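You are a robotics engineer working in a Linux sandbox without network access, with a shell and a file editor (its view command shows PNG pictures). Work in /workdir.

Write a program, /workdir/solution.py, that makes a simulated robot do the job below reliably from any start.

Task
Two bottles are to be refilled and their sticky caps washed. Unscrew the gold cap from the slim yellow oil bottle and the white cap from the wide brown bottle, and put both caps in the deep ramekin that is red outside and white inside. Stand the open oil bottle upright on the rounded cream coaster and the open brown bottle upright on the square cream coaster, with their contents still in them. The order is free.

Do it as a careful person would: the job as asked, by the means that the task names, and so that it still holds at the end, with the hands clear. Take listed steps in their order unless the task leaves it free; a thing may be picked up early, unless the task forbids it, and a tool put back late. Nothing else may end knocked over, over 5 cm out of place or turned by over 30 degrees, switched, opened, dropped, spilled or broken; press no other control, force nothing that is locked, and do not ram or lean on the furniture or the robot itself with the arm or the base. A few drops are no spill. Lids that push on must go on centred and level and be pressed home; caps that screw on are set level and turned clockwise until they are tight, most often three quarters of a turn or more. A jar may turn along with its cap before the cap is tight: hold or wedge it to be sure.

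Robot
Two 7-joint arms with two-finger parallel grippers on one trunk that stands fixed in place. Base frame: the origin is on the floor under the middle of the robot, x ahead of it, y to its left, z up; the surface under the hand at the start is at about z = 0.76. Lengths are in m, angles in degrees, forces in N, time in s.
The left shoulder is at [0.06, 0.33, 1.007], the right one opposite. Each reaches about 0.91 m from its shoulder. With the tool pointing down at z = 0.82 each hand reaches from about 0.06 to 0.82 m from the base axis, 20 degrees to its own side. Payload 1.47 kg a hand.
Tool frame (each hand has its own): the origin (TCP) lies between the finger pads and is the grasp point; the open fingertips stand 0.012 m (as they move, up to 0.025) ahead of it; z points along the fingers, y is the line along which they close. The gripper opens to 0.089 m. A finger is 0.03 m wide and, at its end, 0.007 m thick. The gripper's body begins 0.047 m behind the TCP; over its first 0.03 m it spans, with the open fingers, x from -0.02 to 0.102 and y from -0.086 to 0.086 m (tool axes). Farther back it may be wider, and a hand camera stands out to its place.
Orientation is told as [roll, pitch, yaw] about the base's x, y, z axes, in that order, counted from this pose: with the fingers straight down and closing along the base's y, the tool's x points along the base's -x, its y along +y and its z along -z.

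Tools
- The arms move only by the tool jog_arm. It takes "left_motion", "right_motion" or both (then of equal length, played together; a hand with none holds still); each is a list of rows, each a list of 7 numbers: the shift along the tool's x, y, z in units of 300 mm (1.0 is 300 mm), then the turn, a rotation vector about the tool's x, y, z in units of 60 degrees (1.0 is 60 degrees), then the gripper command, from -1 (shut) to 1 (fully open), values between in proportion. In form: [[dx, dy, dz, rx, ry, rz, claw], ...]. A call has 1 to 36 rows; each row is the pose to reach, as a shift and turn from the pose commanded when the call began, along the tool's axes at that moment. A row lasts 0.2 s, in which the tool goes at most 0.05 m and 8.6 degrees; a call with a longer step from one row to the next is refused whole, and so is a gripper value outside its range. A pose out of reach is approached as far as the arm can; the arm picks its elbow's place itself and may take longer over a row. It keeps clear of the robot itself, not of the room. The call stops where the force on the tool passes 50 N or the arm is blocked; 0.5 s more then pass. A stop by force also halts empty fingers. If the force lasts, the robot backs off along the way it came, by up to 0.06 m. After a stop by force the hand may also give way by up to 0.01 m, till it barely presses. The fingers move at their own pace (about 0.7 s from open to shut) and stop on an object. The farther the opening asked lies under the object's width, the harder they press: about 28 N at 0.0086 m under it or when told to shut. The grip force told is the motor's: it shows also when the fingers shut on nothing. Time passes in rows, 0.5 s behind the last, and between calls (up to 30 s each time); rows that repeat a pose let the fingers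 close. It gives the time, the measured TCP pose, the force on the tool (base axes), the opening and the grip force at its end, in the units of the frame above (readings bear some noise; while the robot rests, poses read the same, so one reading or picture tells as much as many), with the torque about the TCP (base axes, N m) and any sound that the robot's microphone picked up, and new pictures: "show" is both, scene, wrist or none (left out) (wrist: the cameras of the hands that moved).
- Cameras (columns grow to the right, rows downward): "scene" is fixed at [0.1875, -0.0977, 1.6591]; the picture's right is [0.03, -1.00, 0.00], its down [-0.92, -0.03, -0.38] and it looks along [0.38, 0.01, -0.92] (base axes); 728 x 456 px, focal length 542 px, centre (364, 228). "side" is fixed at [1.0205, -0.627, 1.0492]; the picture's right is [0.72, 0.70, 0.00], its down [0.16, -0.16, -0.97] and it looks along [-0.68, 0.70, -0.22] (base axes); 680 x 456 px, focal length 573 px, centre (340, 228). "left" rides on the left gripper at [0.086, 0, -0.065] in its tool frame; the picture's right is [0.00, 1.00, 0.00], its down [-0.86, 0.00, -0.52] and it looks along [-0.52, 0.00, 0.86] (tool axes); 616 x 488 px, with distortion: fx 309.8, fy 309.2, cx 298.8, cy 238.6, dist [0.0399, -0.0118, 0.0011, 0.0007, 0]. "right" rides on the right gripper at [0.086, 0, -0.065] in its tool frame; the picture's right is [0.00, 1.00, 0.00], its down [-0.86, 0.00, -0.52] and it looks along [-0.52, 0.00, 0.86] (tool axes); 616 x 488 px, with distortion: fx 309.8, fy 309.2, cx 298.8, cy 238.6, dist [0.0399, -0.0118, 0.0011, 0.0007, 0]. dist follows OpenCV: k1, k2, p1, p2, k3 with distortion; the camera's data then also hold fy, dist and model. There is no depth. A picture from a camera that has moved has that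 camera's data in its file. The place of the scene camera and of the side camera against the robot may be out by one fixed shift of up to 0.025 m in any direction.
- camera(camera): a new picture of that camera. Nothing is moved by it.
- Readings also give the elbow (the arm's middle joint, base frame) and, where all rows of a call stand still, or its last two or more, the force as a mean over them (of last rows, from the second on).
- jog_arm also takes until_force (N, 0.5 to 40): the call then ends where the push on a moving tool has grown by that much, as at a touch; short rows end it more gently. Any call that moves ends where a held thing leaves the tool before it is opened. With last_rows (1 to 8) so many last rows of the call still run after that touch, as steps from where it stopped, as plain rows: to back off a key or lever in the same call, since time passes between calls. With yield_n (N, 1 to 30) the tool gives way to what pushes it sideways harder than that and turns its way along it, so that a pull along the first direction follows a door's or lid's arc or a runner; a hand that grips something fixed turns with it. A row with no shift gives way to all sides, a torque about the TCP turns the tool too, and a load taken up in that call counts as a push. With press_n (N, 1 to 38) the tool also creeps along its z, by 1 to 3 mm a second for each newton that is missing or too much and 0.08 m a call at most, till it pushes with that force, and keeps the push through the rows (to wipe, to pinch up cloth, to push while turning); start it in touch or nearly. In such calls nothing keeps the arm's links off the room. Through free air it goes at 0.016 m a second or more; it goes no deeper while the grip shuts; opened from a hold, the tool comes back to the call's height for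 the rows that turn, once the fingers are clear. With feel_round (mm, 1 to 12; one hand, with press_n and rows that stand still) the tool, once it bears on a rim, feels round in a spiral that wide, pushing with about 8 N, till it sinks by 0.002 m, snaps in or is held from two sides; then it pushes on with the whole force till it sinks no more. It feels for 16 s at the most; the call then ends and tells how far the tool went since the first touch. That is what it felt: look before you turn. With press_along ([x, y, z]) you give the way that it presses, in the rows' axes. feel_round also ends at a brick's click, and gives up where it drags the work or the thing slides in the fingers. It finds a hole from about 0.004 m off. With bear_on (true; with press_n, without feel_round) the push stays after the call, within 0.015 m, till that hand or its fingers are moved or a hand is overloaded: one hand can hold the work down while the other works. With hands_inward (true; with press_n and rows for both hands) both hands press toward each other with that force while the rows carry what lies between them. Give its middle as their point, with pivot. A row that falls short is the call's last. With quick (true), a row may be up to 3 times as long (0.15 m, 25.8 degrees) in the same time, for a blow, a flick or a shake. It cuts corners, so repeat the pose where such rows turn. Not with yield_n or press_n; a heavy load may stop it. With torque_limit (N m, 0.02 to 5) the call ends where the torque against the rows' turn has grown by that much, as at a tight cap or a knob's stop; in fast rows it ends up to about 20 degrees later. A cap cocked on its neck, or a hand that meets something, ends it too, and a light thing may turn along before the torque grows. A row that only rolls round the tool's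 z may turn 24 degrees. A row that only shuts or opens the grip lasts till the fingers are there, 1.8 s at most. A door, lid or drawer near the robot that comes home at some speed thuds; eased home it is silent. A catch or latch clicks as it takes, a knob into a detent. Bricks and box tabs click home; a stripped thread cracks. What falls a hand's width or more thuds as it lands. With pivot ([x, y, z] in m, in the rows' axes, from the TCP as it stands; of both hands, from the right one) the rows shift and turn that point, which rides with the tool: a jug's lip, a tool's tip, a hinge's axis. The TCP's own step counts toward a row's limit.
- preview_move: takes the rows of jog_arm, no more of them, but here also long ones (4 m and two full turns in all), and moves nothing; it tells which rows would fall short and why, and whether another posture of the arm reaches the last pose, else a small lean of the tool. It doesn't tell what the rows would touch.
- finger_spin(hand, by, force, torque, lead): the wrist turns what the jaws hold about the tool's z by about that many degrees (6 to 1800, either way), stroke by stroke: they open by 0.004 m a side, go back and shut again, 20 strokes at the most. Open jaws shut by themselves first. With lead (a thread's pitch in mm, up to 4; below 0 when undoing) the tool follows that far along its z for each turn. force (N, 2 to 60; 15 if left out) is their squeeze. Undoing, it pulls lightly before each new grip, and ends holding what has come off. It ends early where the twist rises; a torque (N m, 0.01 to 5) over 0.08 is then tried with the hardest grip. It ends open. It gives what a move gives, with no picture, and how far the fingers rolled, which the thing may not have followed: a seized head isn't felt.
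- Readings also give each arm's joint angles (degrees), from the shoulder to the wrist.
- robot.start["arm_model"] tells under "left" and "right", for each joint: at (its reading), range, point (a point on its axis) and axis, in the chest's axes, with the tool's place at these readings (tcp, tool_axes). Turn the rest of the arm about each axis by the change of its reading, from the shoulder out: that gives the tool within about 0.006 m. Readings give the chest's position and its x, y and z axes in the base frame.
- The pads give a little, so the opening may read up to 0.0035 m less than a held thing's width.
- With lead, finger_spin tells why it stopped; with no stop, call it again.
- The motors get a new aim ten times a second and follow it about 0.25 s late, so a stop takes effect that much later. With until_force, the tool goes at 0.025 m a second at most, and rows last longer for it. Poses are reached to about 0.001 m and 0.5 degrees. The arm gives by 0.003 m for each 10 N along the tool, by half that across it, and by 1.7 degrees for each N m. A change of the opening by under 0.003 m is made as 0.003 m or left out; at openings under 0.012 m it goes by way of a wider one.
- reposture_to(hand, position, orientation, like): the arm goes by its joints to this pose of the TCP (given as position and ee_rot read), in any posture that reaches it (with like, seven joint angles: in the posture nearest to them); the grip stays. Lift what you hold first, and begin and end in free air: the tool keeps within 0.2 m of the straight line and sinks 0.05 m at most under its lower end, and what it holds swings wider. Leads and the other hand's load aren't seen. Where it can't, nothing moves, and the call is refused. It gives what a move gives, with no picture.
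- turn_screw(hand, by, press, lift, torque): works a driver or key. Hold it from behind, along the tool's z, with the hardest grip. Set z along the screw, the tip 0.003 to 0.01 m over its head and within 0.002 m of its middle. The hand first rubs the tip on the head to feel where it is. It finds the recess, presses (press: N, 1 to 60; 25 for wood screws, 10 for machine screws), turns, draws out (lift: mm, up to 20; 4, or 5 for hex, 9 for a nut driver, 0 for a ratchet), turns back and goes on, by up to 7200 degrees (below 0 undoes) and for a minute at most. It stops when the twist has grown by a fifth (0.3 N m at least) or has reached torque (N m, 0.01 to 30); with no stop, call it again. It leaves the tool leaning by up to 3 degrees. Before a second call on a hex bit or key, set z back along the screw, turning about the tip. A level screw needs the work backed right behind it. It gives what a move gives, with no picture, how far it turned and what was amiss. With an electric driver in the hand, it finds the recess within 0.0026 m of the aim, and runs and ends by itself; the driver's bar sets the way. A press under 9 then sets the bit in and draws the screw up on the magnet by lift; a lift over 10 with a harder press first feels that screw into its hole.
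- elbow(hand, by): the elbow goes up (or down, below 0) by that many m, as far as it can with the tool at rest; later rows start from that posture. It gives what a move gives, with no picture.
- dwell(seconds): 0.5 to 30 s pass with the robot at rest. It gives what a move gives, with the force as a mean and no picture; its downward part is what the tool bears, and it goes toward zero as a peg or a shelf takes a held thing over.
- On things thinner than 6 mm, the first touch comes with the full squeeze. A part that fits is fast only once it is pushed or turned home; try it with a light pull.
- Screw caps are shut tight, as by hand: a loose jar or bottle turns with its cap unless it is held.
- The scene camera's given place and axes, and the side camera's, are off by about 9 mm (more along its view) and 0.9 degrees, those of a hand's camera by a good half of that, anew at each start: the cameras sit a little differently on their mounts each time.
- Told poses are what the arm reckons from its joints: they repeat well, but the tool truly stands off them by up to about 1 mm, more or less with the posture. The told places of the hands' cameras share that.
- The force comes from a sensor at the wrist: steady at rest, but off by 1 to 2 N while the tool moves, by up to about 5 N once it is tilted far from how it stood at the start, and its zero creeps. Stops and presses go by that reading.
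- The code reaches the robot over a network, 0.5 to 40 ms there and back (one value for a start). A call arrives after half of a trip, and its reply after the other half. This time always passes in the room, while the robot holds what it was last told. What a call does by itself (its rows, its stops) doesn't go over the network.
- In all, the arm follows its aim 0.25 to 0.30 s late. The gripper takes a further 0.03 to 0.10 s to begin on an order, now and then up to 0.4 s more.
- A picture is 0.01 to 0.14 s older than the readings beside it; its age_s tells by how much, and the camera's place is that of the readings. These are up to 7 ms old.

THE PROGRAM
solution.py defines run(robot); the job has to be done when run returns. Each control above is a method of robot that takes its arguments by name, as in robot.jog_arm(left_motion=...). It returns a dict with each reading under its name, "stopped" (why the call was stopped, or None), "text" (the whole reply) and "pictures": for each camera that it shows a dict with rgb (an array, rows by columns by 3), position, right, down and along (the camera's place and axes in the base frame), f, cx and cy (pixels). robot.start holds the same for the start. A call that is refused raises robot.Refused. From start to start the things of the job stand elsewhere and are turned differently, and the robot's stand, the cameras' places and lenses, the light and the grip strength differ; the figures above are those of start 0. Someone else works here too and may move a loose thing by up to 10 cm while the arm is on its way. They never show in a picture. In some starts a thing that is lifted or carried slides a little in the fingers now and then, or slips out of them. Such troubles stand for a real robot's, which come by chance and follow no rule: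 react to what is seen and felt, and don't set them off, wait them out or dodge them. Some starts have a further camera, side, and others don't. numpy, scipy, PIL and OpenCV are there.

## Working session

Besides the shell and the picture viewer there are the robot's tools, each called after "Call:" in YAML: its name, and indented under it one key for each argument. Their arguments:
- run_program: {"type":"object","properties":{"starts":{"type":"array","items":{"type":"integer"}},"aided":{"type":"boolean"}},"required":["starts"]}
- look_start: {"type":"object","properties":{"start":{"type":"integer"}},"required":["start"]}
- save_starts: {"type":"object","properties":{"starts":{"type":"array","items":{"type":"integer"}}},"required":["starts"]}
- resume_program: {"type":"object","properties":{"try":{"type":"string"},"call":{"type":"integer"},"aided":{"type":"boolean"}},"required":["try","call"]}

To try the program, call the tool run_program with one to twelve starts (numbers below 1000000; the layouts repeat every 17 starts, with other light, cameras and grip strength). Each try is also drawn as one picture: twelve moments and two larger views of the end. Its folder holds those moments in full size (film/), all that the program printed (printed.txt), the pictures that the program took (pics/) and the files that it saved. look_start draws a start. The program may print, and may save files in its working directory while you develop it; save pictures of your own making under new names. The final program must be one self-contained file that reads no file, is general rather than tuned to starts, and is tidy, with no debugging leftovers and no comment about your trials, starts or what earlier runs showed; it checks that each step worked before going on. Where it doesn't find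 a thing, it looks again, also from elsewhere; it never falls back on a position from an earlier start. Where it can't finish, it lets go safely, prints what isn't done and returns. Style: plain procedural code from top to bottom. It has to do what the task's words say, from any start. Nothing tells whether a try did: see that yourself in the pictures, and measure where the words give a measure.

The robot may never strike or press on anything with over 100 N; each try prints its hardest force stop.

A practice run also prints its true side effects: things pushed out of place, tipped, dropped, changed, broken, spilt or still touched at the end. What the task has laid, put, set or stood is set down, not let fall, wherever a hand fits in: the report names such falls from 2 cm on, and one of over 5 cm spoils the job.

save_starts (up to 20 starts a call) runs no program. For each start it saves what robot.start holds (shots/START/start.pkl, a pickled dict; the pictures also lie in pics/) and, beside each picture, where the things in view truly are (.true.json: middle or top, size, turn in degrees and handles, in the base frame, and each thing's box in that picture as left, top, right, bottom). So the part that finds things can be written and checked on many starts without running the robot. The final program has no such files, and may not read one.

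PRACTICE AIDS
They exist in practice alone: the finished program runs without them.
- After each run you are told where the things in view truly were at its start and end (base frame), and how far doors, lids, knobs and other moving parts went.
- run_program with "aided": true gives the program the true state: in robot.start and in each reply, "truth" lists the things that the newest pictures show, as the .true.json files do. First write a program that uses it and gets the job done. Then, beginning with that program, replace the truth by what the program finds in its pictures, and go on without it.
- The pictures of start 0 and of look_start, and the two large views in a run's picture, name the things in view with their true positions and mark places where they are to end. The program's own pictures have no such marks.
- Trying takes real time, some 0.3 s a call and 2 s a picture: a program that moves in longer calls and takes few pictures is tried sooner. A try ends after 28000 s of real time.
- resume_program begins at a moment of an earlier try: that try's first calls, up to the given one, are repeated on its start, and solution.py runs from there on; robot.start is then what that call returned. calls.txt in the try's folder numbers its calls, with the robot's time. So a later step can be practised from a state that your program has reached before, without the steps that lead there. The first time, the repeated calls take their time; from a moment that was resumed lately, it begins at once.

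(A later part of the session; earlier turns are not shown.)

View /workdir/view/a.png

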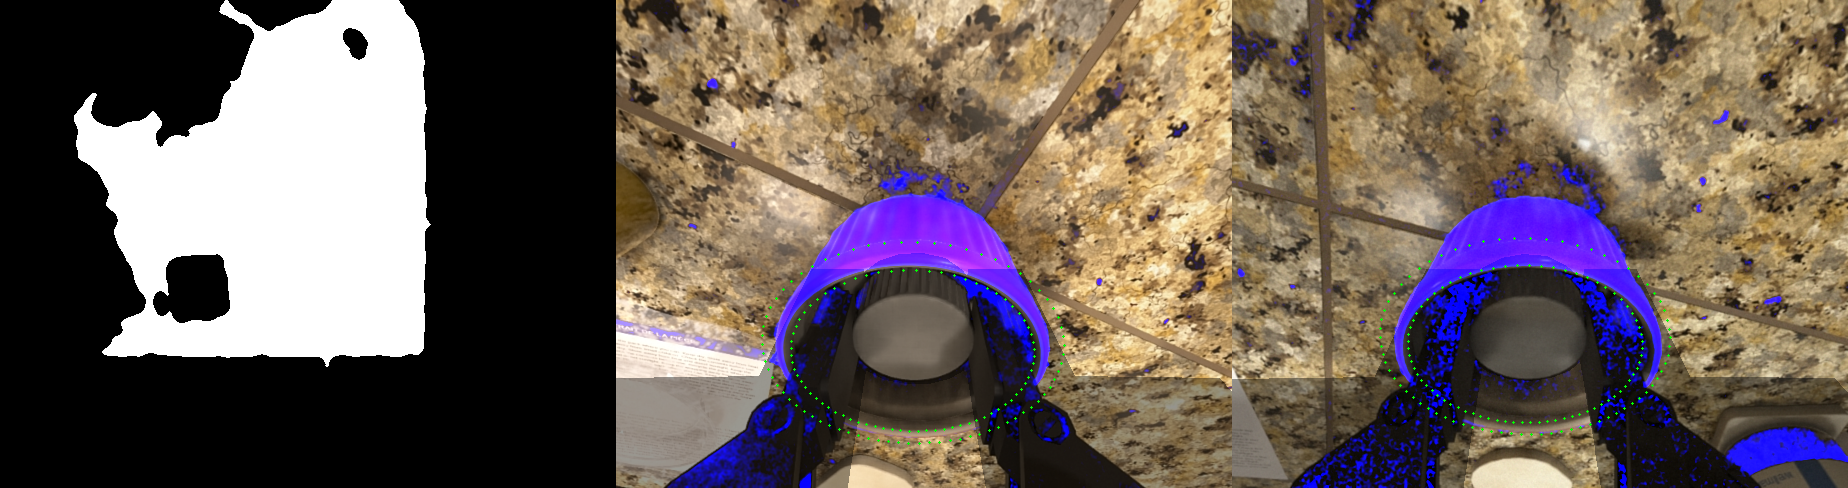

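```bash
cd /workdir && wc -l src/*.py && cat src/a_head.py src/b_vision.py
```

```text
  166 src/a_head.py
  271 src/b_vision.py
  426 src/c_motion.py
  380 src/d_job.py
 1243 total
"""Open two bottles, put their caps in the ramekin and stand them on their coasters.

The right hand looks, carries and unscrews from above.  The left hand steadies
the standing bottle from the side.  Lengths are in m, angles in degrees, and
heights named h are measured from the table.
"""
from itertools import combinations
from types import SimpleNamespace

import cv2
import numpy as np
from scipy import ndimage
from scipy.optimize import least_squares
from scipy.spatial.transform import Rotation

UP = np.array([0.0, 0.0, 1.0])
TOOL_DOWN = np.diag([-1.0, 1.0, -1.0])
FULL_OPEN = 0.089
ROUGH_TABLE = 0.76

# Shapes.  body: (h, radius) of a turned shape; rims: (h, radius) of circles that show all round;
# corners: radii of a coaster's corners; cues: (colour, h, inner radius, outer radius, weight) of
# flat rings; least: the colour fit and the edge fit from which the shape counts as seen.
BROWN_BODY = [(0.002, 0.0335), (0.070, 0.0335), (0.080, 0.0325), (0.090, 0.029), (0.102, 0.0215)]
OIL_BODY = [(0.002, 0.020), (0.066, 0.020), (0.075, 0.0185), (0.084, 0.0145), (0.092, 0.009)]
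BROWN_CUES = [('brown', 0.082, 0.023, 0.032, 1.0), ('brown', 0.082, 0.045, 0.060, -0.7)]
OIL_CUES = [('yellow', 0.076, 0.0, 0.018, 0.8), ('yellow', 0.076, 0.030, 0.045, -0.8)]
COASTER_CUES = [('plain', 0.008, 0.0, 0.030, 1.0), ('plain', 0.008, 0.050, 0.062, -0.8)]
SHAPES = {
    'brown bottle': dict(
        body=BROWN_BODY + [(0.110, 0.0225), (0.129, 0.0225)], rims=[(0.129, 0.0222)], least=(0.45, 0.29),
        cues=BROWN_CUES + [('white', 0.129, 0.0, 0.020, 0.5), ('white', 0.129, 0.030, 0.040, -0.3)]),
    'open brown bottle': dict(
        body=BROWN_BODY + [(0.107, 0.023), (0.108, 0.0192), (0.126, 0.0192)],
        rims=[(0.126, 0.018), (0.107, 0.0235)], least=(0.45, 0.265),
        cues=BROWN_CUES + [('dark', 0.126, 0.0, 0.015, 0.4), ('dark', 0.126, 0.040, 0.050, -0.3)]),
    'oil bottle': dict(
        body=OIL_BODY + [(0.100, 0.012), (0.116, 0.012)], rims=[(0.116, 0.0118)], least=(0.45, 0.22),
        cues=OIL_CUES + [('yellow', 0.104, 0.0, 0.011, 0.3), ('yellow', 0.116, 0.018, 0.028, -0.2)]),
    'open oil bottle': dict(
        body=OIL_BODY + [(0.096, 0.012), (0.097, 0.009), (0.113, 0.009)],
        rims=[(0.113, 0.008), (0.096, 0.0128)], least=(0.45, 0.22),
        cues=OIL_CUES + [('yellow', 0.095, 0.0, 0.010, 0.2)]),
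    'ramekin': dict(
        body=[(0.002, 0.039), (0.034, 0.0425), (0.036, 0.044), (0.046, 0.044)],
        rims=[(0.046, 0.0433)], least=(0.65, 0.22),
        cues=[('red', 0.046, 0.0425, 0.0455, 1.2), ('red', 0.046, 0.024, 0.036, -1.2),
              ('red', 0.046, 0.056, 0.066, -0.4)]),
    'white cap': dict(
        body=[(0.0, 0.0225), (0.019, 0.0225)], rims=[(0.019, 0.0222)], least=(0.4, 0.3),
        cues=[('white', 0.019, 0.0, 0.020, 1.0), ('white', 0.019, 0.028, 0.036, -0.8)]),
    'gold cap': dict(
        body=[(0.0, 0.012), (0.016, 0.012)], rims=[(0.016, 0.0118)], least=(0.42, 0.2),
        cues=[('gold', 0.012, 0.0, 0.011, 1.0), ('gold', 0.012, 0.018, 0.028, -0.8)]),
    'square coaster': dict(corners=[0.006, 0.006, 0.006, 0.006], least=(0.5, 0.4), cues=COASTER_CUES),
    'round coaster': dict(corners=[0.035, 0.016, 0.016, 0.035], least=(0.5, 0.38), cues=COASTER_CUES),
}
COASTER_HALF, COASTER_HEIGHT = 0.035, 0.008
RAMEKIN_FLOOR, RAMEKIN_HEIGHT = 0.0075, 0.046
CAPS = {'brown bottle': 'white cap', 'oil bottle': 'gold cap'}
COASTERS = {'brown bottle': 'square coaster', 'oil bottle': 'round coaster'}
# How far the fingers reach down past the top of a cap, and of a bottle that they carry.
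CAP_GRIP, BOTTLE_GRIP = 0.011, 0.016
# The ramekin tapers: with their tips below this h the fingers cannot open off the white cap.
FINGERS_IN_RAMEKIN = 0.025
# At this h the right hand passes over everything on the table.
CROSSING = 0.19
# A bottle this close to a spot counts as standing on it.
ON_SPOT = 0.010
# Fingers that shut further than this hold nothing.
EMPTY_GRIP = 0.010
THREAD_LEAD = 0.0035
UNKNOWN_HEIGHT = 0.09
# An edge is probed this many pixels outside it, inside it and deep inside it.
PROBES = (1.0, -2.0, -5.0)

# The left hand steadies a bottle leaning this far, which leaves its camera just clear of the table.
HOLD_LEAN, HOLD_HEIGHT = 60.0, 0.060
# The right hand swings this far to each side without meeting the left.
STROKE = 40.0
# The side of the bottle from which the right hand watches the left one come.
WATCH_SIDE = -100
LEFT_REST = np.array([0.33, 0.42, 1.12])
LEFT_REST_POSTURE = [10, -40, -10, 122, -8, 95, -160]
RIGHT_POSTURE = [0, 0, 0, 110, 0, 55, 0]
# Where the right hand looks from to take in the whole table: x, y, h, azimuth, lean.
SURVEY = [(0.43, -0.30, 0.31, 0, 12), (0.66, -0.30, 0.31, -15, 31), (0.70, -0.08, 0.31, 15, 20),
          (0.58, 0.08, 0.31, 50, 25), (0.40, 0.02, 0.31, 100, 15), (0.53, -0.10, 0.36, 20, 3),
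          (0.42, -0.17, 0.31, -50, 25)]

# The plan of the table is a grid over the area that the arms can work in.
CELL = 0.002
PLAN_X, PLAN_Y = np.meshgrid(np.arange(0.16, 1.0, CELL), np.arange(-0.58, 0.44, CELL), indexing='ij')
PLAN = np.stack([PLAN_X, PLAN_Y], -1)


class Trouble(Exception):
    """A step has failed in a way that cannot be mended."""


# ---------------------------------------------------------------- geometry

def turn(axis, angle):
    return Rotation.from_euler(axis, angle, degrees=True).as_matrix()


def heading(azimuth):
    a = np.radians(azimuth)
    return np.stack([np.cos(a), np.sin(a), 0 * a], -1)


def azimuth_of(vector):
    return np.degrees(np.arctan2(vector[1], vector[0]))


def distance(a, b):
    return np.linalg.norm(np.asarray(a)[..., :2] - np.asarray(b)[..., :2], axis=-1)


def over(xy, z):
    xy = np.asarray(xy, float)[..., :2]
    return np.concatenate([xy, np.broadcast_to(np.asarray(z, float)[..., None], xy.shape[:-1] + (1,))], -1)


def overhand(azimuth, lean=0.0, roll=0.0):
    """Tool axes with the fingers leaning toward the azimuth and the camera on that side, or rolled off it."""
    return turn('z', azimuth) @ turn('y', -lean) @ turn('z', 180 + roll) @ TOOL_DOWN


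def underhand(azimuth, lean):
    """Tool axes with the fingers leaning toward the azimuth and the camera beneath them."""
    return turn('z', azimuth) @ turn('y', -lean) @ TOOL_DOWN


def fingertip(opening):
    """How far the fingertips stand ahead of the tool point; the fingers swing on links."""
    return np.sqrt(0.055 ** 2 - (opening / 2 - 0.009) ** 2) - 0.030


def hand_balls(opening):
    """A hand with its camera and wrist as balls (x, y, z, radius) in its tool frame."""
    fingers = ((opening / 2 + 0.005, -0.005, 0.02), (opening / 2 + 0.028, -0.055, 0.02), (0.025, -0.08, 0.035))
    return np.array([(0.088, 0, -0.078, 0.022), (0.055, 0, -0.105, 0.015),
                     (0, 0, -0.13, 0.05), (0, 0, -0.19, 0.045), (0, 0, -0.25, 0.05)]
                    + [(0, side * y, z, radius) for side in (-1, 1) for y, z, radius in fingers])


def size_of(shape):
    """Radius and height."""
    if 'corners' in SHAPES[shape]:
        return COASTER_HALF * np.sqrt(2), COASTER_HEIGHT
    heights, radii = np.array(SHAPES[shape]['body']).T
    return radii.max(), heights.max()


def top_width(shape):
    return 2 * SHAPES[shape]['body'][-1][1]


def blur(image, sigma):
    return cv2.GaussianBlur(image, (0, 0), sigma)


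def ramp(value, none, full):
    return np.clip((value - none) / (full - none), 0, 1)


# ---------------------------------------------------------------- cameras

def camera_axes(view):
    return np.array([view['right'], view['down'], view['along']])


def project(view, points):
    local = (np.asarray(points) - view['position']) @ camera_axes(view).T
    depth = np.maximum(local[..., 2], 1e-3)
    x, y = local[..., 0] / depth, local[..., 1] / depth
    k1, k2, p1, p2, k3 = view['dist']
    r2 = np.minimum(x * x + y * y, 2.5)
    gain = 1 + r2 * (k1 + r2 * (k2 + r2 * k3))
    u = x * gain + 2 * p1 * x * y + p2 * (r2 + 2 * x * x)
    v = y * gain + p1 * (r2 + 2 * y * y) + 2 * p2 * x * y
    return np.clip(np.stack([view['f'] * u + view['cx'], view['fy'] * v + view['cy']], -1), -9000, 9000)


def sight_lines(view, pixels):
    matrix = np.array([[view['f'], 0, view['cx']], [0, view['fy'], view['cy']], [0, 0, 1]])
    flat = cv2.undistortPoints(np.asarray(pixels, float).reshape(-1, 1, 2), matrix, np.array(view['dist']))
    return over(flat.reshape(-1, 2), 1.0)


def meet_level(view, lines, z):
    rays = lines @ camera_axes(view)
    return (view['position'] + rays * ((z - view['position'][2]) / rays[:, 2:]))[:, :2]


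def sample(image, pixels):
    pixels = pixels.astype(np.float32)
    return cv2.remap(image, pixels[..., 0], pixels[..., 1], cv2.INTER_LINEAR)


def remounted(view, mount):
    """The view with its camera shifted and turned by the six numbers of the mount's error."""
    axes = camera_axes(view)
    right, down, along = Rotation.from_rotvec(mount[3:6]).as_matrix().T @ axes
    return dict(view, position=view['position'] + mount[:3] @ axes, right=right, down=down, along=along)


def calibrate(views):
    """The mount's error and the table's level that make the table's speckles agree between views."""
    sift = cv2.SIFT_create(1200)
    marks = []
    for view in views:
        points, codes = sift.detectAndCompute(cv2.cvtColor(view['rgb'], cv2.COLOR_RGB2GRAY),
                                              view['clear'].astype(np.uint8))
        marks.append((sight_lines(view, [point.pt for point in points]), codes))
    spots = [meet_level(view, lines, ROUGH_TABLE) for view, (lines, _) in zip(views, marks)]
    pairs = []
    for i, j in combinations(range(len(views)), 2):
        near = (distance(spots[i][:, None], spots[j]) < 0.04).astype(np.uint8)
        found = cv2.BFMatcher().knnMatch(marks[i][1], marks[j][1], 2, near)
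        good = [m[0] for m in found if len(m) == 2 and m[0].distance < 0.6 * m[1].distance]
        if good:
            pairs.append((i, j, marks[i][0][[m.queryIdx for m in good]], marks[j][0][[m.trainIdx for m in good]]))
    if not pairs:
        raise Trouble('the pictures of the table do not match each other')

    def gaps(guess):
        moved = [remounted(view, guess) for view in views]
        return np.concatenate([meet_level(moved[i], a, guess[6]) - meet_level(moved[j], b, guess[6])
                               for i, j, a, b in pairs]).ravel()

    guess = np.r_[np.zeros(6), ROUGH_TABLE]
    for scale in (0.005, 0.0007):
        guess = least_squares(gaps, guess, loss='cauchy', f_scale=scale, x_scale=0.01).x
    if np.sum(np.abs(gaps(guess)) < 0.001) < 300:
        raise Trouble('the hand camera could not be calibrated')
    return guess[:6], guess[6]


def blot(view, mask, points):
    cv2.fillConvexPoly(mask, cv2.convexHull(project(view, points).reshape(-1, 2).astype(np.int32)), 0)


def blot_thing(view, mask, shape, foot):
    rings = [foot + h * UP + (r + 0.003) * heading(np.arange(0, 360, 20)) for h, r in SHAPES[shape]['body']]
    for pair in zip(rings, rings[1:]):
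        blot(view, mask, np.array(pair))


def clear_of_fingers(view, place, axes, opening):
    """1 where the picture shows the room, 0 where the hand's own fingers are."""
    mask = np.ones(view['rgb'].shape[:2], np.float32)
    tip = fingertip(opening)
    for side in (-1, 1):
        for thick, front, back in ((0.016, tip + 0.003, tip - 0.045), (0.050, tip - 0.040, -0.050)):
            corners = [[x, side * (opening / 2 + y), z]
                       for x in (-0.018, 0.018) for y in (-0.003, thick) for z in (front, back)]
            blot(view, mask, np.array(corners) @ axes.T + place)
    return mask


def bare_table(views, table):
    """The cells of the plan where two views show the same speckles at the table's level."""
    layers = []
    for view in views:
        pixels = project(view, over(PLAN, table))
        grey = np.log(sample(blur(view['rgb'].mean(-1, dtype=np.float32), 0.6), pixels) + 20)
        detail = blur(grey, 0.7) - blur(grey, 2.5)
        seen = ndimage.minimum_filter(sample(view['clear'], pixels), 7) > 0.5
        layers.append((detail, np.sqrt(blur(detail ** 2, 3) + 0.01 ** 2), seen))
    agreement = np.max([blur(a[0] * b[0], 3) / (a[1] * b[1]) * (a[2] & b[2])
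                        for a, b in combinations(layers, 2)], axis=0)
    bare = ndimage.binary_opening(ndimage.median_filter(agreement, 7) > 0.62, iterations=4)
    labels, _ = ndimage.label(bare)
    return labels == 1 + np.argmax(np.bincount(labels.ravel(), minlength=2)[1:])


def table_colour(views, bare, table):
    samples = []
    for view in views:
        pixels = project(view, over(PLAN, table))
        samples.append(sample(blur(view['rgb'], 1.0), pixels)[bare & (sample(view['clear'], pixels) > 0.5)])
    return np.median(np.concatenate(samples), axis=0).astype(np.float32)


def classify(view, reference):
    """Add to the view how much each pixel looks like each colour, measured against the table's."""
    level = np.log((blur(view['rgb'].astype(np.float32), 1.0) + 3) / (reference + 3))
    light = level[..., 1]
    red, blue = level[..., 0] - light, level[..., 2] - light
    grain = np.sqrt(np.maximum(blur(light ** 2, 1.5) - blur(light, 1.5) ** 2, 0))
    pale = ramp(blue, -0.02, 0.06) * ramp(red, 0.08, 0.03)
    view['colours'] = {
        'yellow': ramp(blue, -0.25, -0.45) * ramp(red, 0.32, 0.24) * ramp(red, -0.08, 0.0),
        'gold': ramp(blue, -0.25, -0.45) * ramp(red, 0.55, 0.4) * ramp(red, -0.08, 0.0),
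        'brown': ramp(light, -0.5, -0.8) * ramp(red, 0.12, 0.25) * ramp(red, 0.8, 0.6),
        'red': ramp(red + 0.4 * blue, 0.06, 0.16),
        'dark': ramp(light, -0.6, -1.0),
        'white': pale * ramp(light, -0.9, -0.5) * ramp(grain, 0.10, 0.05),
        'plain': pale * ramp(light, -0.4, -0.1) * ramp(grain, 0.03, 0.012),
    }
    view['tones'] = np.dstack([light, 2 * red, 2 * blue])
    return view


# ---------------------------------------------------------------- finding things

def ring_kernel(inner, outer):
    steps = np.arange(-int(outer / CELL) - 1, int(outer / CELL) + 2) * CELL
    radius = np.hypot(*np.meshgrid(steps, steps))
    ring = ((radius >= inner) & (radius <= outer)).astype(np.float32)
    return ring / ring.sum()


def colour_evidence(shape, views, level):
    """For each cell of the plan, how well the colours fit the shape standing there."""
    total, weight = 0, 0
    for view in views:
        score, seen = 0, 1
        for colour, h, inner, outer, factor in SHAPES[shape]['cues']:
            pixels = project(view, over(PLAN, level + h))
            clear = sample(view['clear'], pixels)
            kernel = ring_kernel(inner, outer)
            share = cv2.filter2D(clear, -1, kernel)
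            score += factor * cv2.filter2D(clear * sample(view['colours'][colour], pixels), -1, kernel) / (share + 0.02)
            seen = np.minimum(seen, ramp(share, 0.3, 0.9) if factor > 0 else ramp(share, 0.1, 0.4))
        total, weight = total + score * seen, weight + seen
    return total / np.maximum(weight, min(len(views), 2) - 0.3)


def spaced(line, count):
    """Points evenly spread along a line, and points just ahead of them."""
    run = np.r_[0, np.cumsum(distance(line[1:], line[:-1]) + 1e-9)]
    marks = (np.arange(count) + 0.5) / count * run[-1]
    return [np.stack([np.interp(marks + ahead, run, column) for column in line.T], -1) for ahead in (0, 0.0005)]


def outline(shape, eye, yaw):
    """Points on the edges that a camera at eye (from the shape's foot) sees, and points just along them."""
    model = SHAPES[shape]
    if 'corners' in model:
        loop = np.concatenate([(COASTER_HALF - r) * np.sqrt(2) * heading(45 + 90 * k)
                               + r * heading(90 * k + np.linspace(0, 90, 12))
                               for k, r in enumerate(model['corners'])])
        return spaced(np.vstack([loop, loop[:1]]) @ turn('z', yaw).T + COASTER_HEIGHT * UP, 80)
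    # Seen from the eye, each slice of a turned shape covers a disc of the table.
    heights, radii = np.array(model['body']).T
    h = np.linspace(heights[0], heights[-1], 130)
    gain = eye[2] / (eye[2] - h)
    middles, sizes = np.hypot(*eye[:2]) * (gain - 1), np.interp(h, heights, radii) * gain
    far, near = (middles + sizes).max(), (middles - sizes).min()
    along = near + (far - near) * (1 - np.cos(np.linspace(0, np.pi, 120))) / 2
    widths = np.sqrt(np.maximum(sizes ** 2 - (along[:, None] - middles) ** 2, 0))
    half = np.c_[along, -widths.max(1), h[widths.argmax(1)]][1:-1]
    edges = [spaced(np.vstack([half, half[::-1] * [1, -1, 1], half[:1]]), 72)]
    for level, radius in model['rims']:
        grown = eye[2] / (eye[2] - level)
        ring = radius * grown * heading(np.linspace(0, 360, 73)) + [np.hypot(*eye[:2]) * (grown - 1), 0, level]
        points, onward = spaced(ring, 40)
        hidden = (np.hypot(points[:, :1] - middles, points[:, 1:2]) < sizes)[:, h > level + 0.002].any(1)
        edges.append((points[~hidden], onward[~hidden]))
    points, onward = (np.concatenate(part) for part in zip(*edges))
    frame = turn('z', azimuth_of(-eye))
    return [eye + (over(p @ frame.T, 0.0) - eye) * (1 - points[:, 2:] / eye[2]) for p in (points, onward)]


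def edge_evidence(shape, views, level, centre, shifts, yaw):
    """For each shift from centre, how sharp the pictures are on the outline and how calm within it."""
    total, count, whole = 0, 0, 0
    for view in views:
        foot = over(centre, level)
        points, onward = outline(shape, view['position'] - foot, yaw)
        along = project(view, foot + onward) - project(view, foot + points)
        normal = along[:, ::-1] * [-1, 1] / (np.linalg.norm(along, axis=1, keepdims=True) + 1e-9)
        pixels = project(view, foot + points + over(shifts, 0.0)[:, None])
        outside, inside, deep = (sample(view['tones'], pixels + step * normal) for step in PROBES)
        jump, ripple = np.linalg.norm(outside - inside, axis=-1), np.linalg.norm(inside - deep, axis=-1)
        seen = sample(view['clear'], pixels) > 0.5
        total += (seen * (jump / (jump + 0.2) - 0.7 * ripple / (ripple + 0.2))).sum(1)
        count, whole = count + seen.sum(1), max(whole, len(points))
    return total / np.maximum(count, 0.6 * whole)


def square_of_shifts(step, count):
    steps = np.arange(-count, count + 1) * step
    return np.stack(np.meshgrid(steps, steps), -1).reshape(-1, 2)


def value_at(grid, xy):
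    """The plan's grid read at these places."""
    cells = (np.asarray(xy)[..., :2] - PLAN[0, 0]) / CELL
    flat = ndimage.map_coordinates(grid, cells.reshape(-1, 2).T, order=1, mode='nearest')
    return flat.reshape(cells.shape[:-1])


def gap_to(cells):
    """For each cell of the plan, the distance to the nearest of these cells."""
    return ndimage.distance_transform_edt(~cells) * CELL


def fit_outline(shape, views, level, centre, colours):
    """The place near centre where the shape's outline fits best, and how well it fits there."""
    yaws = np.arange(0, 360, 10.0) if 'corners' in SHAPES[shape] else [0.0]
    for shifts in (square_of_shifts(0.0014, 10), square_of_shifts(0.0003, 5)):
        edges = np.array([edge_evidence(shape, views, level, centre, shifts, yaw) for yaw in yaws])
        i, j = np.unravel_index(np.argmax(edges + 0.3 * value_at(colours, centre + shifts)), edges.shape)
        centre = centre + shifts[j]
        yaws = yaws[i] + np.linspace(-6, 6, 7) if len(yaws) > 1 else yaws
    return centre, edges[i, j]


def peaks(grid, count):
    """The places of the highest few values of the plan's grid, well apart from each other."""
    grid, places = grid.copy(), []
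    while len(places) < count and grid.max() > 0:
        places.append(PLAN[np.unravel_index(np.argmax(grid), grid.shape)])
        grid[distance(PLAN, places[-1]) < 0.04] = 0
    return places


def shows_rim(view, foot):
    """Whether the part of the rim that the view could show is where a ramekin at foot would have it."""
    rings = foot + RAMEKIN_HEIGHT * UP + np.linspace(0.040, 0.049, 19)[:, None, None] * heading(np.arange(0, 360, 5))
    pixels = project(view, rings)
    seen = sample(view['clear'], pixels).min(0) > 0.5
    return (sample(view['colours']['red'], pixels).max(0) > 0.5)[seen].sum() >= 0.7 * seen.sum()


def shows_cap_in_ramekin(view, cap, foot):
    """Whether the view shows the cap inside the ramekin that stands at foot."""
    shifts = square_of_shifts(0.001, 34)
    reach = np.linalg.norm(shifts, axis=1)
    if cap == 'white cap':
        return edge_evidence(cap, [view], foot[2] + RAMEKIN_FLOOR, foot[:2], shifts[reach < 0.0145], 0).max() > 0.28
    mouth = project(view, foot + over(shifts[reach < 0.034], RAMEKIN_HEIGHT))
    return sample(view['colours']['gold'] * view['clear'], mouth[None]).mean() > 0.03
```

```bash
cd /workdir && cat src/c_motion.py
```

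```text
# ---------------------------------------------------------------- moving

def measured(job, hand):
    axes = Rotation.from_euler('xyz', job.now[hand + '_ee_rot'], degrees=True).as_matrix() @ TOOL_DOWN
    return np.array(job.now[hand + '_position']), axes


def opening_of(job, hand):
    return job.now[hand + '_width']


def claw(opening):
    return float(np.clip(2 * opening / FULL_OPEN - 1, -1, 1))


def grips(job, hand, width):
    """Whether the shut fingers stand as they would on a thing this wide; their pads give a little."""
    return abs(opening_of(job, hand) + 0.0007 - width) < (0.003 if hand == 'right' else 0.006)


def held_foot(job):
    place, axes = measured(job, 'right')
    return place + axes @ job.foot_in_hand


def note(job, reply):
    """Keep the robot's reply.  If the carried thing has left the fingers, mark where to look for it."""
    job.now = reply
    if job.held and opening_of(job, 'right') < EMPTY_GRIP:
        job.places[job.held], job.held = held_foot(job)[:2], None


def move(job, hand, place, axes=None, step=0.04, twist=8.0, opening=None, **options):
    """Go straight to the pose.  True if the hand got there, False if something stopped it."""
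    axes = job.aim[hand][1] if axes is None else axes
    if opening is not None:
        job.claw[hand] = claw(opening)
    while True:
        start, frame = job.aim[hand]
        shift = frame.T @ (place - start)
        spin = Rotation.from_matrix(frame.T @ axes).as_rotvec(degrees=True)
        count = int(np.ceil(max(np.linalg.norm(shift) / step, np.linalg.norm(spin) / twist, 1)))
        shares = np.arange(1, min(count, 36) + 1) / count
        rows = [[*(share * shift / 0.3).tolist(), *(share * spin / 60).tolist(), job.claw[hand]] for share in shares]
        note(job, job.robot.jog_arm(**{hand + '_motion': rows}, **options))
        goal = start + frame @ shift * shares[-1]
        job.aim[hand] = goal, frame @ Rotation.from_rotvec(spin * shares[-1], degrees=True).as_matrix()
        if job.now['stopped'] or np.linalg.norm(measured(job, hand)[0] - goal) > 0.008:
            job.aim = {side: measured(job, side) for side in job.aim}
            return False
        if count <= 36:
            return True


def travel(job, hand, place, axes=None, **options):
    """A move through free air.  It goes on if it is cut short by the loss of the carried thing."""
    if np.linalg.norm(measured(job, hand)[0] - job.aim[hand][0]) > 0.0015:
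        job.aim[hand] = measured(job, hand)
    held = job.held
    while not move(job, hand, place, axes, **options):
        if held == job.held:
            raise Trouble(f"the {hand} hand did not get to {np.round(place, 2)}: {job.now['stopped'] or 'too far'}")
        held = job.held


def reposture(job, hand, place, axes, posture):
    angles = Rotation.from_matrix(axes @ TOOL_DOWN).as_euler('xyz', degrees=True)
    for _ in range(4):
        held = job.held
        try:
            note(job, job.robot.reposture_to(hand=hand, position=np.asarray(place, float).tolist(),
                                             orientation=angles.tolist(), like=np.asarray(posture, float).tolist()))
        except job.robot.Refused:
            start = job.aim[hand][0]
            move(job, hand, start + 0.15 * (place - start) + 0.02 * UP)
            continue
        job.aim[hand] = measured(job, hand)
        if not job.now['stopped']:
            return
        if held == job.held:
            break
    raise Trouble(f'the {hand} arm cannot change its posture')


def set_fingers(job, hand, opening):
    job.claw[hand] = claw(opening)
    note(job, job.robot.jog_arm(**{hand + '_motion': [[0, 0, 0, 0, 0, 0, job.claw[hand]]] * 3}))


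def load(job):
    """The downward pull on the right hand at rest."""
    note(job, job.robot.dwell(seconds=0.5))
    return -job.now['right_ft_force'][2]


def shoulder(job, hand):
    return np.array(job.arms[hand]['point'][0]) + job.chest


def forward(job, hand, angles):
    """The tool's place and axes, and each joint's place and axis, at these joint angles."""
    arm = job.arms[hand]
    frame, offset, joints, axes = np.eye(3), job.chest, [], []
    for point, axis, rest, angle in zip(np.array(arm['point']), np.array(arm['axis']), arm['at'], angles):
        joints.append(frame @ point + offset)
        axes.append(frame @ axis)
        swing = cv2.Rodrigues(axis * np.radians(angle - rest))[0]
        frame, offset = frame @ swing, offset + frame @ (point - swing @ point)
    return frame @ arm['tcp'] + offset, frame @ np.array(arm['tool_axes']).T, np.array(joints), np.array(axes)


def posture_for(job, hand, place, axes, seed):
    """Joint angles near the seed that reach the pose well inside the joints' ranges, or None."""
    low, high = np.array(job.arms[hand]['range']).T + [[10], [-10]]
    low[3] = 35
    angles = np.array(seed, float)
    for _ in range(40):
        tool, frame, joints, joint_axes = forward(job, hand, angles)
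        error = np.r_[place - tool, 0.3 * Rotation.from_matrix(axes @ frame.T).as_rotvec()]
        if np.linalg.norm(error) < 0.001:
            return angles
        jacobian = np.vstack([np.cross(joint_axes, tool - joints).T, 0.3 * joint_axes.T])
        change = np.degrees(jacobian.T @ np.linalg.solve(jacobian @ jacobian.T + 3e-4 * np.eye(6), error))
        angles = np.clip(angles + change / max(1, np.abs(change).max() / 15), low, high)
    return None


def outward(job, xy):
    return azimuth_of(over(xy, 0.0) - shoulder(job, 'right'))


def lean_for(job, place):
    """The least outward lean of the right hand with which its arm is not stretched at this place."""
    base = shoulder(job, 'right')
    for lean in np.arange(0.0, 56.0):
        frame = overhand(outward(job, place), lean)
        wrist = place - 0.247 * frame[:, 2] - 0.076 * frame[:, 0]
        if np.linalg.norm(wrist - base) < 0.615:
            break
    return lean


def rise(job, z, step=0.025):
    """Draw the right hand back along its fingers up to the level z, unless it is that high."""
    start, frame = job.aim['right']
    if start[2] < z - 0.003:
        travel(job, 'right', start + frame[:, 2] * (z - start[2]) / frame[2, 2], step=step)


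def hover(job, place, lean=0.0, roll=0.0, **options):
    """Bring the right hand to a place, rising before it crosses the table or rolls, and sinking after."""
    azimuth, way = outward(job, place), [place]
    alike = job.aim['right'][1][:, 1] @ overhand(azimuth, 0, roll)[:, 1]
    if distance(job.aim['right'][0], place) > 0.02 or alike < 0.9:
        rise(job, job.table + CROSSING)
        if place[2] < job.table + CROSSING - 0.005:
            way = [over(place, job.table + CROSSING), place]
    # The wrist cannot roll round the back, so a wide roll goes by way of the front.
    if alike < -0.5:
        middle = (job.aim['right'][0] + way[0]) / 2
        travel(job, 'right', middle, overhand(outward(job, middle), lean_for(job, middle)))
    for point in way:
        travel(job, 'right', point, overhand(azimuth, max(lean, lean_for(job, point)), roll), **options)


# ---------------------------------------------------------------- looking

def shape_of(job, name):
    return 'open ' + name if name in job.opened else name


def level_of(job, name, xy):
    """The level that a thing at xy stands on."""
    coasters = [job.places[coaster] for coaster in COASTERS.values() if coaster in job.places]
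    raised = 'body' in SHAPES[name] and any(distance(xy, coaster) < 0.03 for coaster in coasters)
    return job.table + COASTER_HEIGHT * raised


def raw_view(job):
    view = dict(job.robot.camera(camera='right')['pictures']['right'])
    view['clear'] = clear_of_fingers(view, *measured(job, 'right'), opening_of(job, 'right'))
    return view


def take_view(job):
    view = classify(remounted(raw_view(job), job.mount), job.reference)
    if job.held:
        blot_thing(view, view['clear'], shape_of(job, job.held), held_foot(job))
    return view


def without_others(job, views, name):
    """The views with the other standing things blotted out."""
    masked = [dict(view, clear=view['clear'].copy()) for view in views]
    for other, xy in job.places.items():
        if other != name and 'body' in SHAPES[other]:
            for view in masked:
                blot_thing(view, view['clear'], shape_of(job, other), over(xy, level_of(job, other, xy)))
    return masked


def candidates(job, name, views, near, within):
    """The likeliest few places of a thing in the views, as (colour fit, edge fit, place)."""
    shape = shape_of(job, name)
    region, away, level = job.tabletop, 0.0, job.table
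    if near is not None:
        away, level = distance(PLAN, near), level_of(job, name, near)
        region = region & (away < within)
    if name in CAPS.values() or name in COASTERS.values():
        region = region & (gap_to(job.bare) < (0.03 if name in CAPS.values() else 0.01))
        views = without_others(job, views, name)
    if name == 'white cap':
        for coaster in COASTERS.values():
            region = region & (distance(PLAN, job.places[coaster]) > COASTER_HALF)
    colours = colour_evidence(shape, views, level)
    found = []
    for seed in peaks(np.where(region & (colours > 0.25), colours + 1 - 3 * away, 0), 4):
        xy, edges = fit_outline(shape, views, level_of(job, name, seed), seed, colours)
        if name in COASTERS.values():
            square, rounded = (fit_outline(s, views, level, xy, colours)[1] for s in COASTERS.values())
            if (square > 0.85 * rounded) != (name == 'square coaster'):
                continue
        found.append((float(value_at(colours, seed)), edges, xy))
    return found


def find(job, name, views, near=None, within=0.14):
    """Look for a thing in the views and note its place.  True if it is found."""
    least_colours, least_edges = SHAPES[shape_of(job, name)]['least']
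    for colours, edges, xy in sorted(candidates(job, name, views, near, within), key=lambda c: -c[0] - 2 * c[1]):
        if colours >= least_colours and edges >= least_edges:
            job.places[name] = xy
            return True
    return False


def survey_views(job, snap):
    views = []
    rise(job, job.table + CROSSING)
    for x, y, h, azimuth, lean in SURVEY:
        travel(job, 'right', np.array([x, y, job.table + h]), overhand(azimuth, lean), step=0.048)
        views.append(snap(job))
    return views


def look_around(job, name):
    """Views of a thing's last place, one at a time: from close above it, then wider from both sides."""
    xy = job.places[name]
    back = -0.25 * size_of(name)[1] * heading(outward(job, xy))
    for side, h, lean in ((0.0, CROSSING + 0.005, 0), (0.11, 0.27, 10), (-0.11, 0.27, 10)):
        hover(job, over(xy, job.table + h) + back + side * heading(outward(job, xy) + 90), lean)
        yield take_view(job)


def find_in_survey(job, name, views):
    return find(job, name, views) or any(find(job, name, [view]) for view in views)


def locate(job, name):
    """Find a thing afresh, around its last place or else anywhere on the table, and measure it from close by."""
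    last = job.places.get(name)
    if last is None or not any(find(job, name, [view], last) for view in look_around(job, name)):
        if not find_in_survey(job, name, survey_views(job, take_view)):
            raise Trouble(f'the {name} cannot be found on the table')
    hand = job.aim['right'][0]
    if distance(hand, job.places[name]) > 0.06 or hand[2] > job.table + CROSSING + 0.02:
        find(job, name, [next(look_around(job, name))], job.places[name], within=0.03)
    return job.places[name]


def straighten_right(job):
    x, y, h, azimuth, lean = SURVEY[0]
    reposture(job, 'right', np.array([x, y, job.table + h]), overhand(azimuth, lean), RIGHT_POSTURE)


def survey(job):
    """Calibrate the right hand's camera, map the bare table and find the five things."""
    reposture(job, 'left', LEFT_REST, underhand(25, 0), LEFT_REST_POSTURE)
    straighten_right(job)
    views = survey_views(job, raw_view)
    job.mount, job.table = calibrate(views)
    views = [remounted(view, job.mount) for view in views]
    bare = bare_table(views, job.table)
    job.reference = table_colour(views, bare, job.table)
    job.bare = job.tabletop = gap_to(bare) < 0.07
    views = [classify(view, job.reference) for view in views]
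    for name in ('ramekin', *COASTERS, *COASTERS.values()):
        if not find_in_survey(job, name, views):
            locate(job, name)
        bare |= distance(PLAN, job.places[name]) < size_of(name)[0] + 0.004
    specks, _ = ndimage.label(~bare)
    bare |= (np.bincount(specks.ravel()) * CELL ** 2 < 0.0003)[specks]
    job.bare = gap_to(~bare) > 0.006


# ---------------------------------------------------------------- planning

def terrain(job, moving):
    """How high things stand in each cell of the plan, leaving out the one that is being handled."""
    heights = np.where(job.bare, 0, UNKNOWN_HEIGHT).astype(np.float32)
    for name, xy in job.places.items():
        if name != moving:
            radius, height = size_of(name)
            cells = distance(PLAN, xy) < radius + (0.015 if name in COASTERS else 0)
            heights[cells] = np.maximum(heights[cells], height + level_of(job, name, xy) - job.table)
    return heights


def widened(heights, radius):
    return cv2.dilate(heights, (ring_kernel(0, radius) > 0).astype(np.uint8))


def obstacles(job, moving):
    """The terrain widened for each of the hand's balls."""
    heights = terrain(job, moving)
    return [widened(heights, radius + 0.012) for radius in hand_balls(FULL_OPEN)[:, 3]]


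def intrusion(job, maps, way, axes, opening):
    """How far, in all, the obstacles stand up into the hand along its way."""
    total = 0.0
    for ball, heights in zip(hand_balls(opening), maps):
        centres = way + axes @ ball[:3]
        room = np.maximum(centres[:, 2] - ball[3] - 0.01 - job.table, 0.001)
        total += max(0.0, (value_at(heights, centres) - room).max())
    return total


def roomiest_roll(job, name, place, lean, opening):
    """The roll with which the right hand, reaching down to the named thing, keeps clearest of the others."""
    maps, azimuth = obstacles(job, name), outward(job, place)
    way = place - np.linspace(0, 0.1, 6)[:, None] * overhand(azimuth, lean)[:, 2]
    return min((0, 30, -30, 60, -60, 90, -90, 120, -120),
               key=lambda roll: intrusion(job, maps, way, overhand(azimuth, lean, roll), opening) + 5e-5 * abs(roll))


def room_at(job, name, xy):
    """How far the named thing, standing at xy, would be from other things and from the table's edge."""
    return value_at(gap_to(terrain(job, name) > 0), xy) - size_of(name)[0]


def free_spots(job, name):
    spots = PLAN[::10, ::10].reshape(-1, 2)
    return spots[room_at(job, name, spots) > 0.015]


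def route(job, name, start, goal):
    """A way for a bottle that stays as low as it can: its bend, and the height that it has to clear."""
    radius = size_of(name)[0] + 0.010
    heights = terrain(job, name)
    for end in (start, goal):
        heights[(distance(PLAN, end) < radius + 0.006) & (heights > COASTER_HEIGHT + 0.001)] = 0
    heights = widened(heights, radius)
    bends = np.vstack([(start + goal) / 2, PLAN[::10, ::10][job.bare[::10, ::10]]])
    reach = distance(bends, shoulder(job, 'right'))
    furthest = max(distance(end, shoulder(job, 'right')) for end in (start, goal))
    bends = bends[(reach < max(furthest, 0.66) + 0.001) & (reach > 0.25)]
    shares = np.linspace(0, 1, 60)[:, None, None]
    way = np.concatenate([start + shares * (bends - start), bends + shares * (goal - bends)])
    highest = np.maximum(value_at(heights, way).max(0), COASTER_HEIGHT)
    best = np.argmin(distance(bends, start) + distance(bends, goal) + 8 * highest)
    return bends[best], float(highest[best])


def hold_poses(job, xy, azimuth):
    """Where the left hand enters, where it waits above the bottle and where it holds it, and its axes."""
    hold = over(xy, job.table + HOLD_HEIGHT) - 0.003 * heading(azimuth)
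    home = heading(azimuth_of(shoulder(job, 'left') - hold))
    above = hold + 0.14 * UP - 0.02 * heading(azimuth)
    return above + 0.13 * UP + 0.12 * home, above, hold, underhand(azimuth, HOLD_LEAN)


def links(job, hand, angles):
    joints = forward(job, hand, angles)[2][[0, 3, 5, 6]]
    return np.concatenate([np.linspace(a, b, 8) for a, b in zip(joints, joints[1:])])


def plan_hold(job, xy, maps):
    """A direction from which the left hand can steady a bottle at xy, with its posture on entering; or None."""
    cap = over(xy, job.table + 0.15)
    if lean_for(job, cap) > 0 or distance(xy, shoulder(job, 'right')) < 0.25:
        return None
    straight = azimuth_of(cap - shoulder(job, 'left'))
    for offset in (25, -25, 35, -35, 15, -15, 45, -45, 55, -55):
        azimuth = straight + offset
        entry, above, hold, axes = hold_poses(job, xy, azimuth)
        tried = any(distance(xy, spot) < 0.02 and abs(azimuth - angle) < 12 for spot, angle in job.holds_tried)
        twisted = outward(job, xy) - (azimuth - STROKE) > 155
        if tried or twisted or intrusion(job, maps, np.linspace(above, hold, 8), axes, FULL_OPEN):
            continue
        side = -np.sign(offset)
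        postures = [posture_for(job, 'left', hold, axes, [-straight, 45, 0, 90, 120 * side, 25, 50 * side])]
        for place in (above, entry):
            if postures[-1] is not None:
                postures.append(posture_for(job, 'left', place, axes, postures[-1]))
        right = posture_for(job, 'right', cap, overhand(azimuth), RIGHT_POSTURE)
        if right is None or postures[-1] is None or min(posture[5] for posture in postures) < 10:
            continue
        left_links, right_links = links(job, 'left', postures[0]), links(job, 'right', right)
        if np.linalg.norm(left_links[:, None] - right_links, axis=-1).min() > 0.16 and left_links[15, 0] > 0.2:
            return azimuth, postures[-1]
    return None


def plan_station(job, name):
    """Where to open a bottle: on its coaster if both hands can work there, else on bare table close to it."""
    maps = obstacles(job, name)
    start, coaster = job.places[name], job.places[COASTERS[name]]
    spots = np.vstack([start, free_spots(job, name)])
    costs = distance(spots, coaster) + np.r_[0, np.full(len(spots) - 1, 0.06)]
    if distance(start, coaster) > ON_SPOT:
        spots, costs = np.vstack([coaster, spots]), np.r_[0, costs]
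    best = None
    for index in np.argsort(costs):
        if best and best[0] <= costs[index]:
            break
        hold = plan_hold(job, spots[index], maps)
        if hold:
            cost = costs[index] + 4 * (route(job, name, spots[index], coaster)[1] - COASTER_HEIGHT)
            if not best or cost < best[0]:
                best = cost - 1e-6, spots[index], hold
    if not best:
        raise Trouble(f'there is no room for both hands to work on the {name}')
    return best[1:]
```

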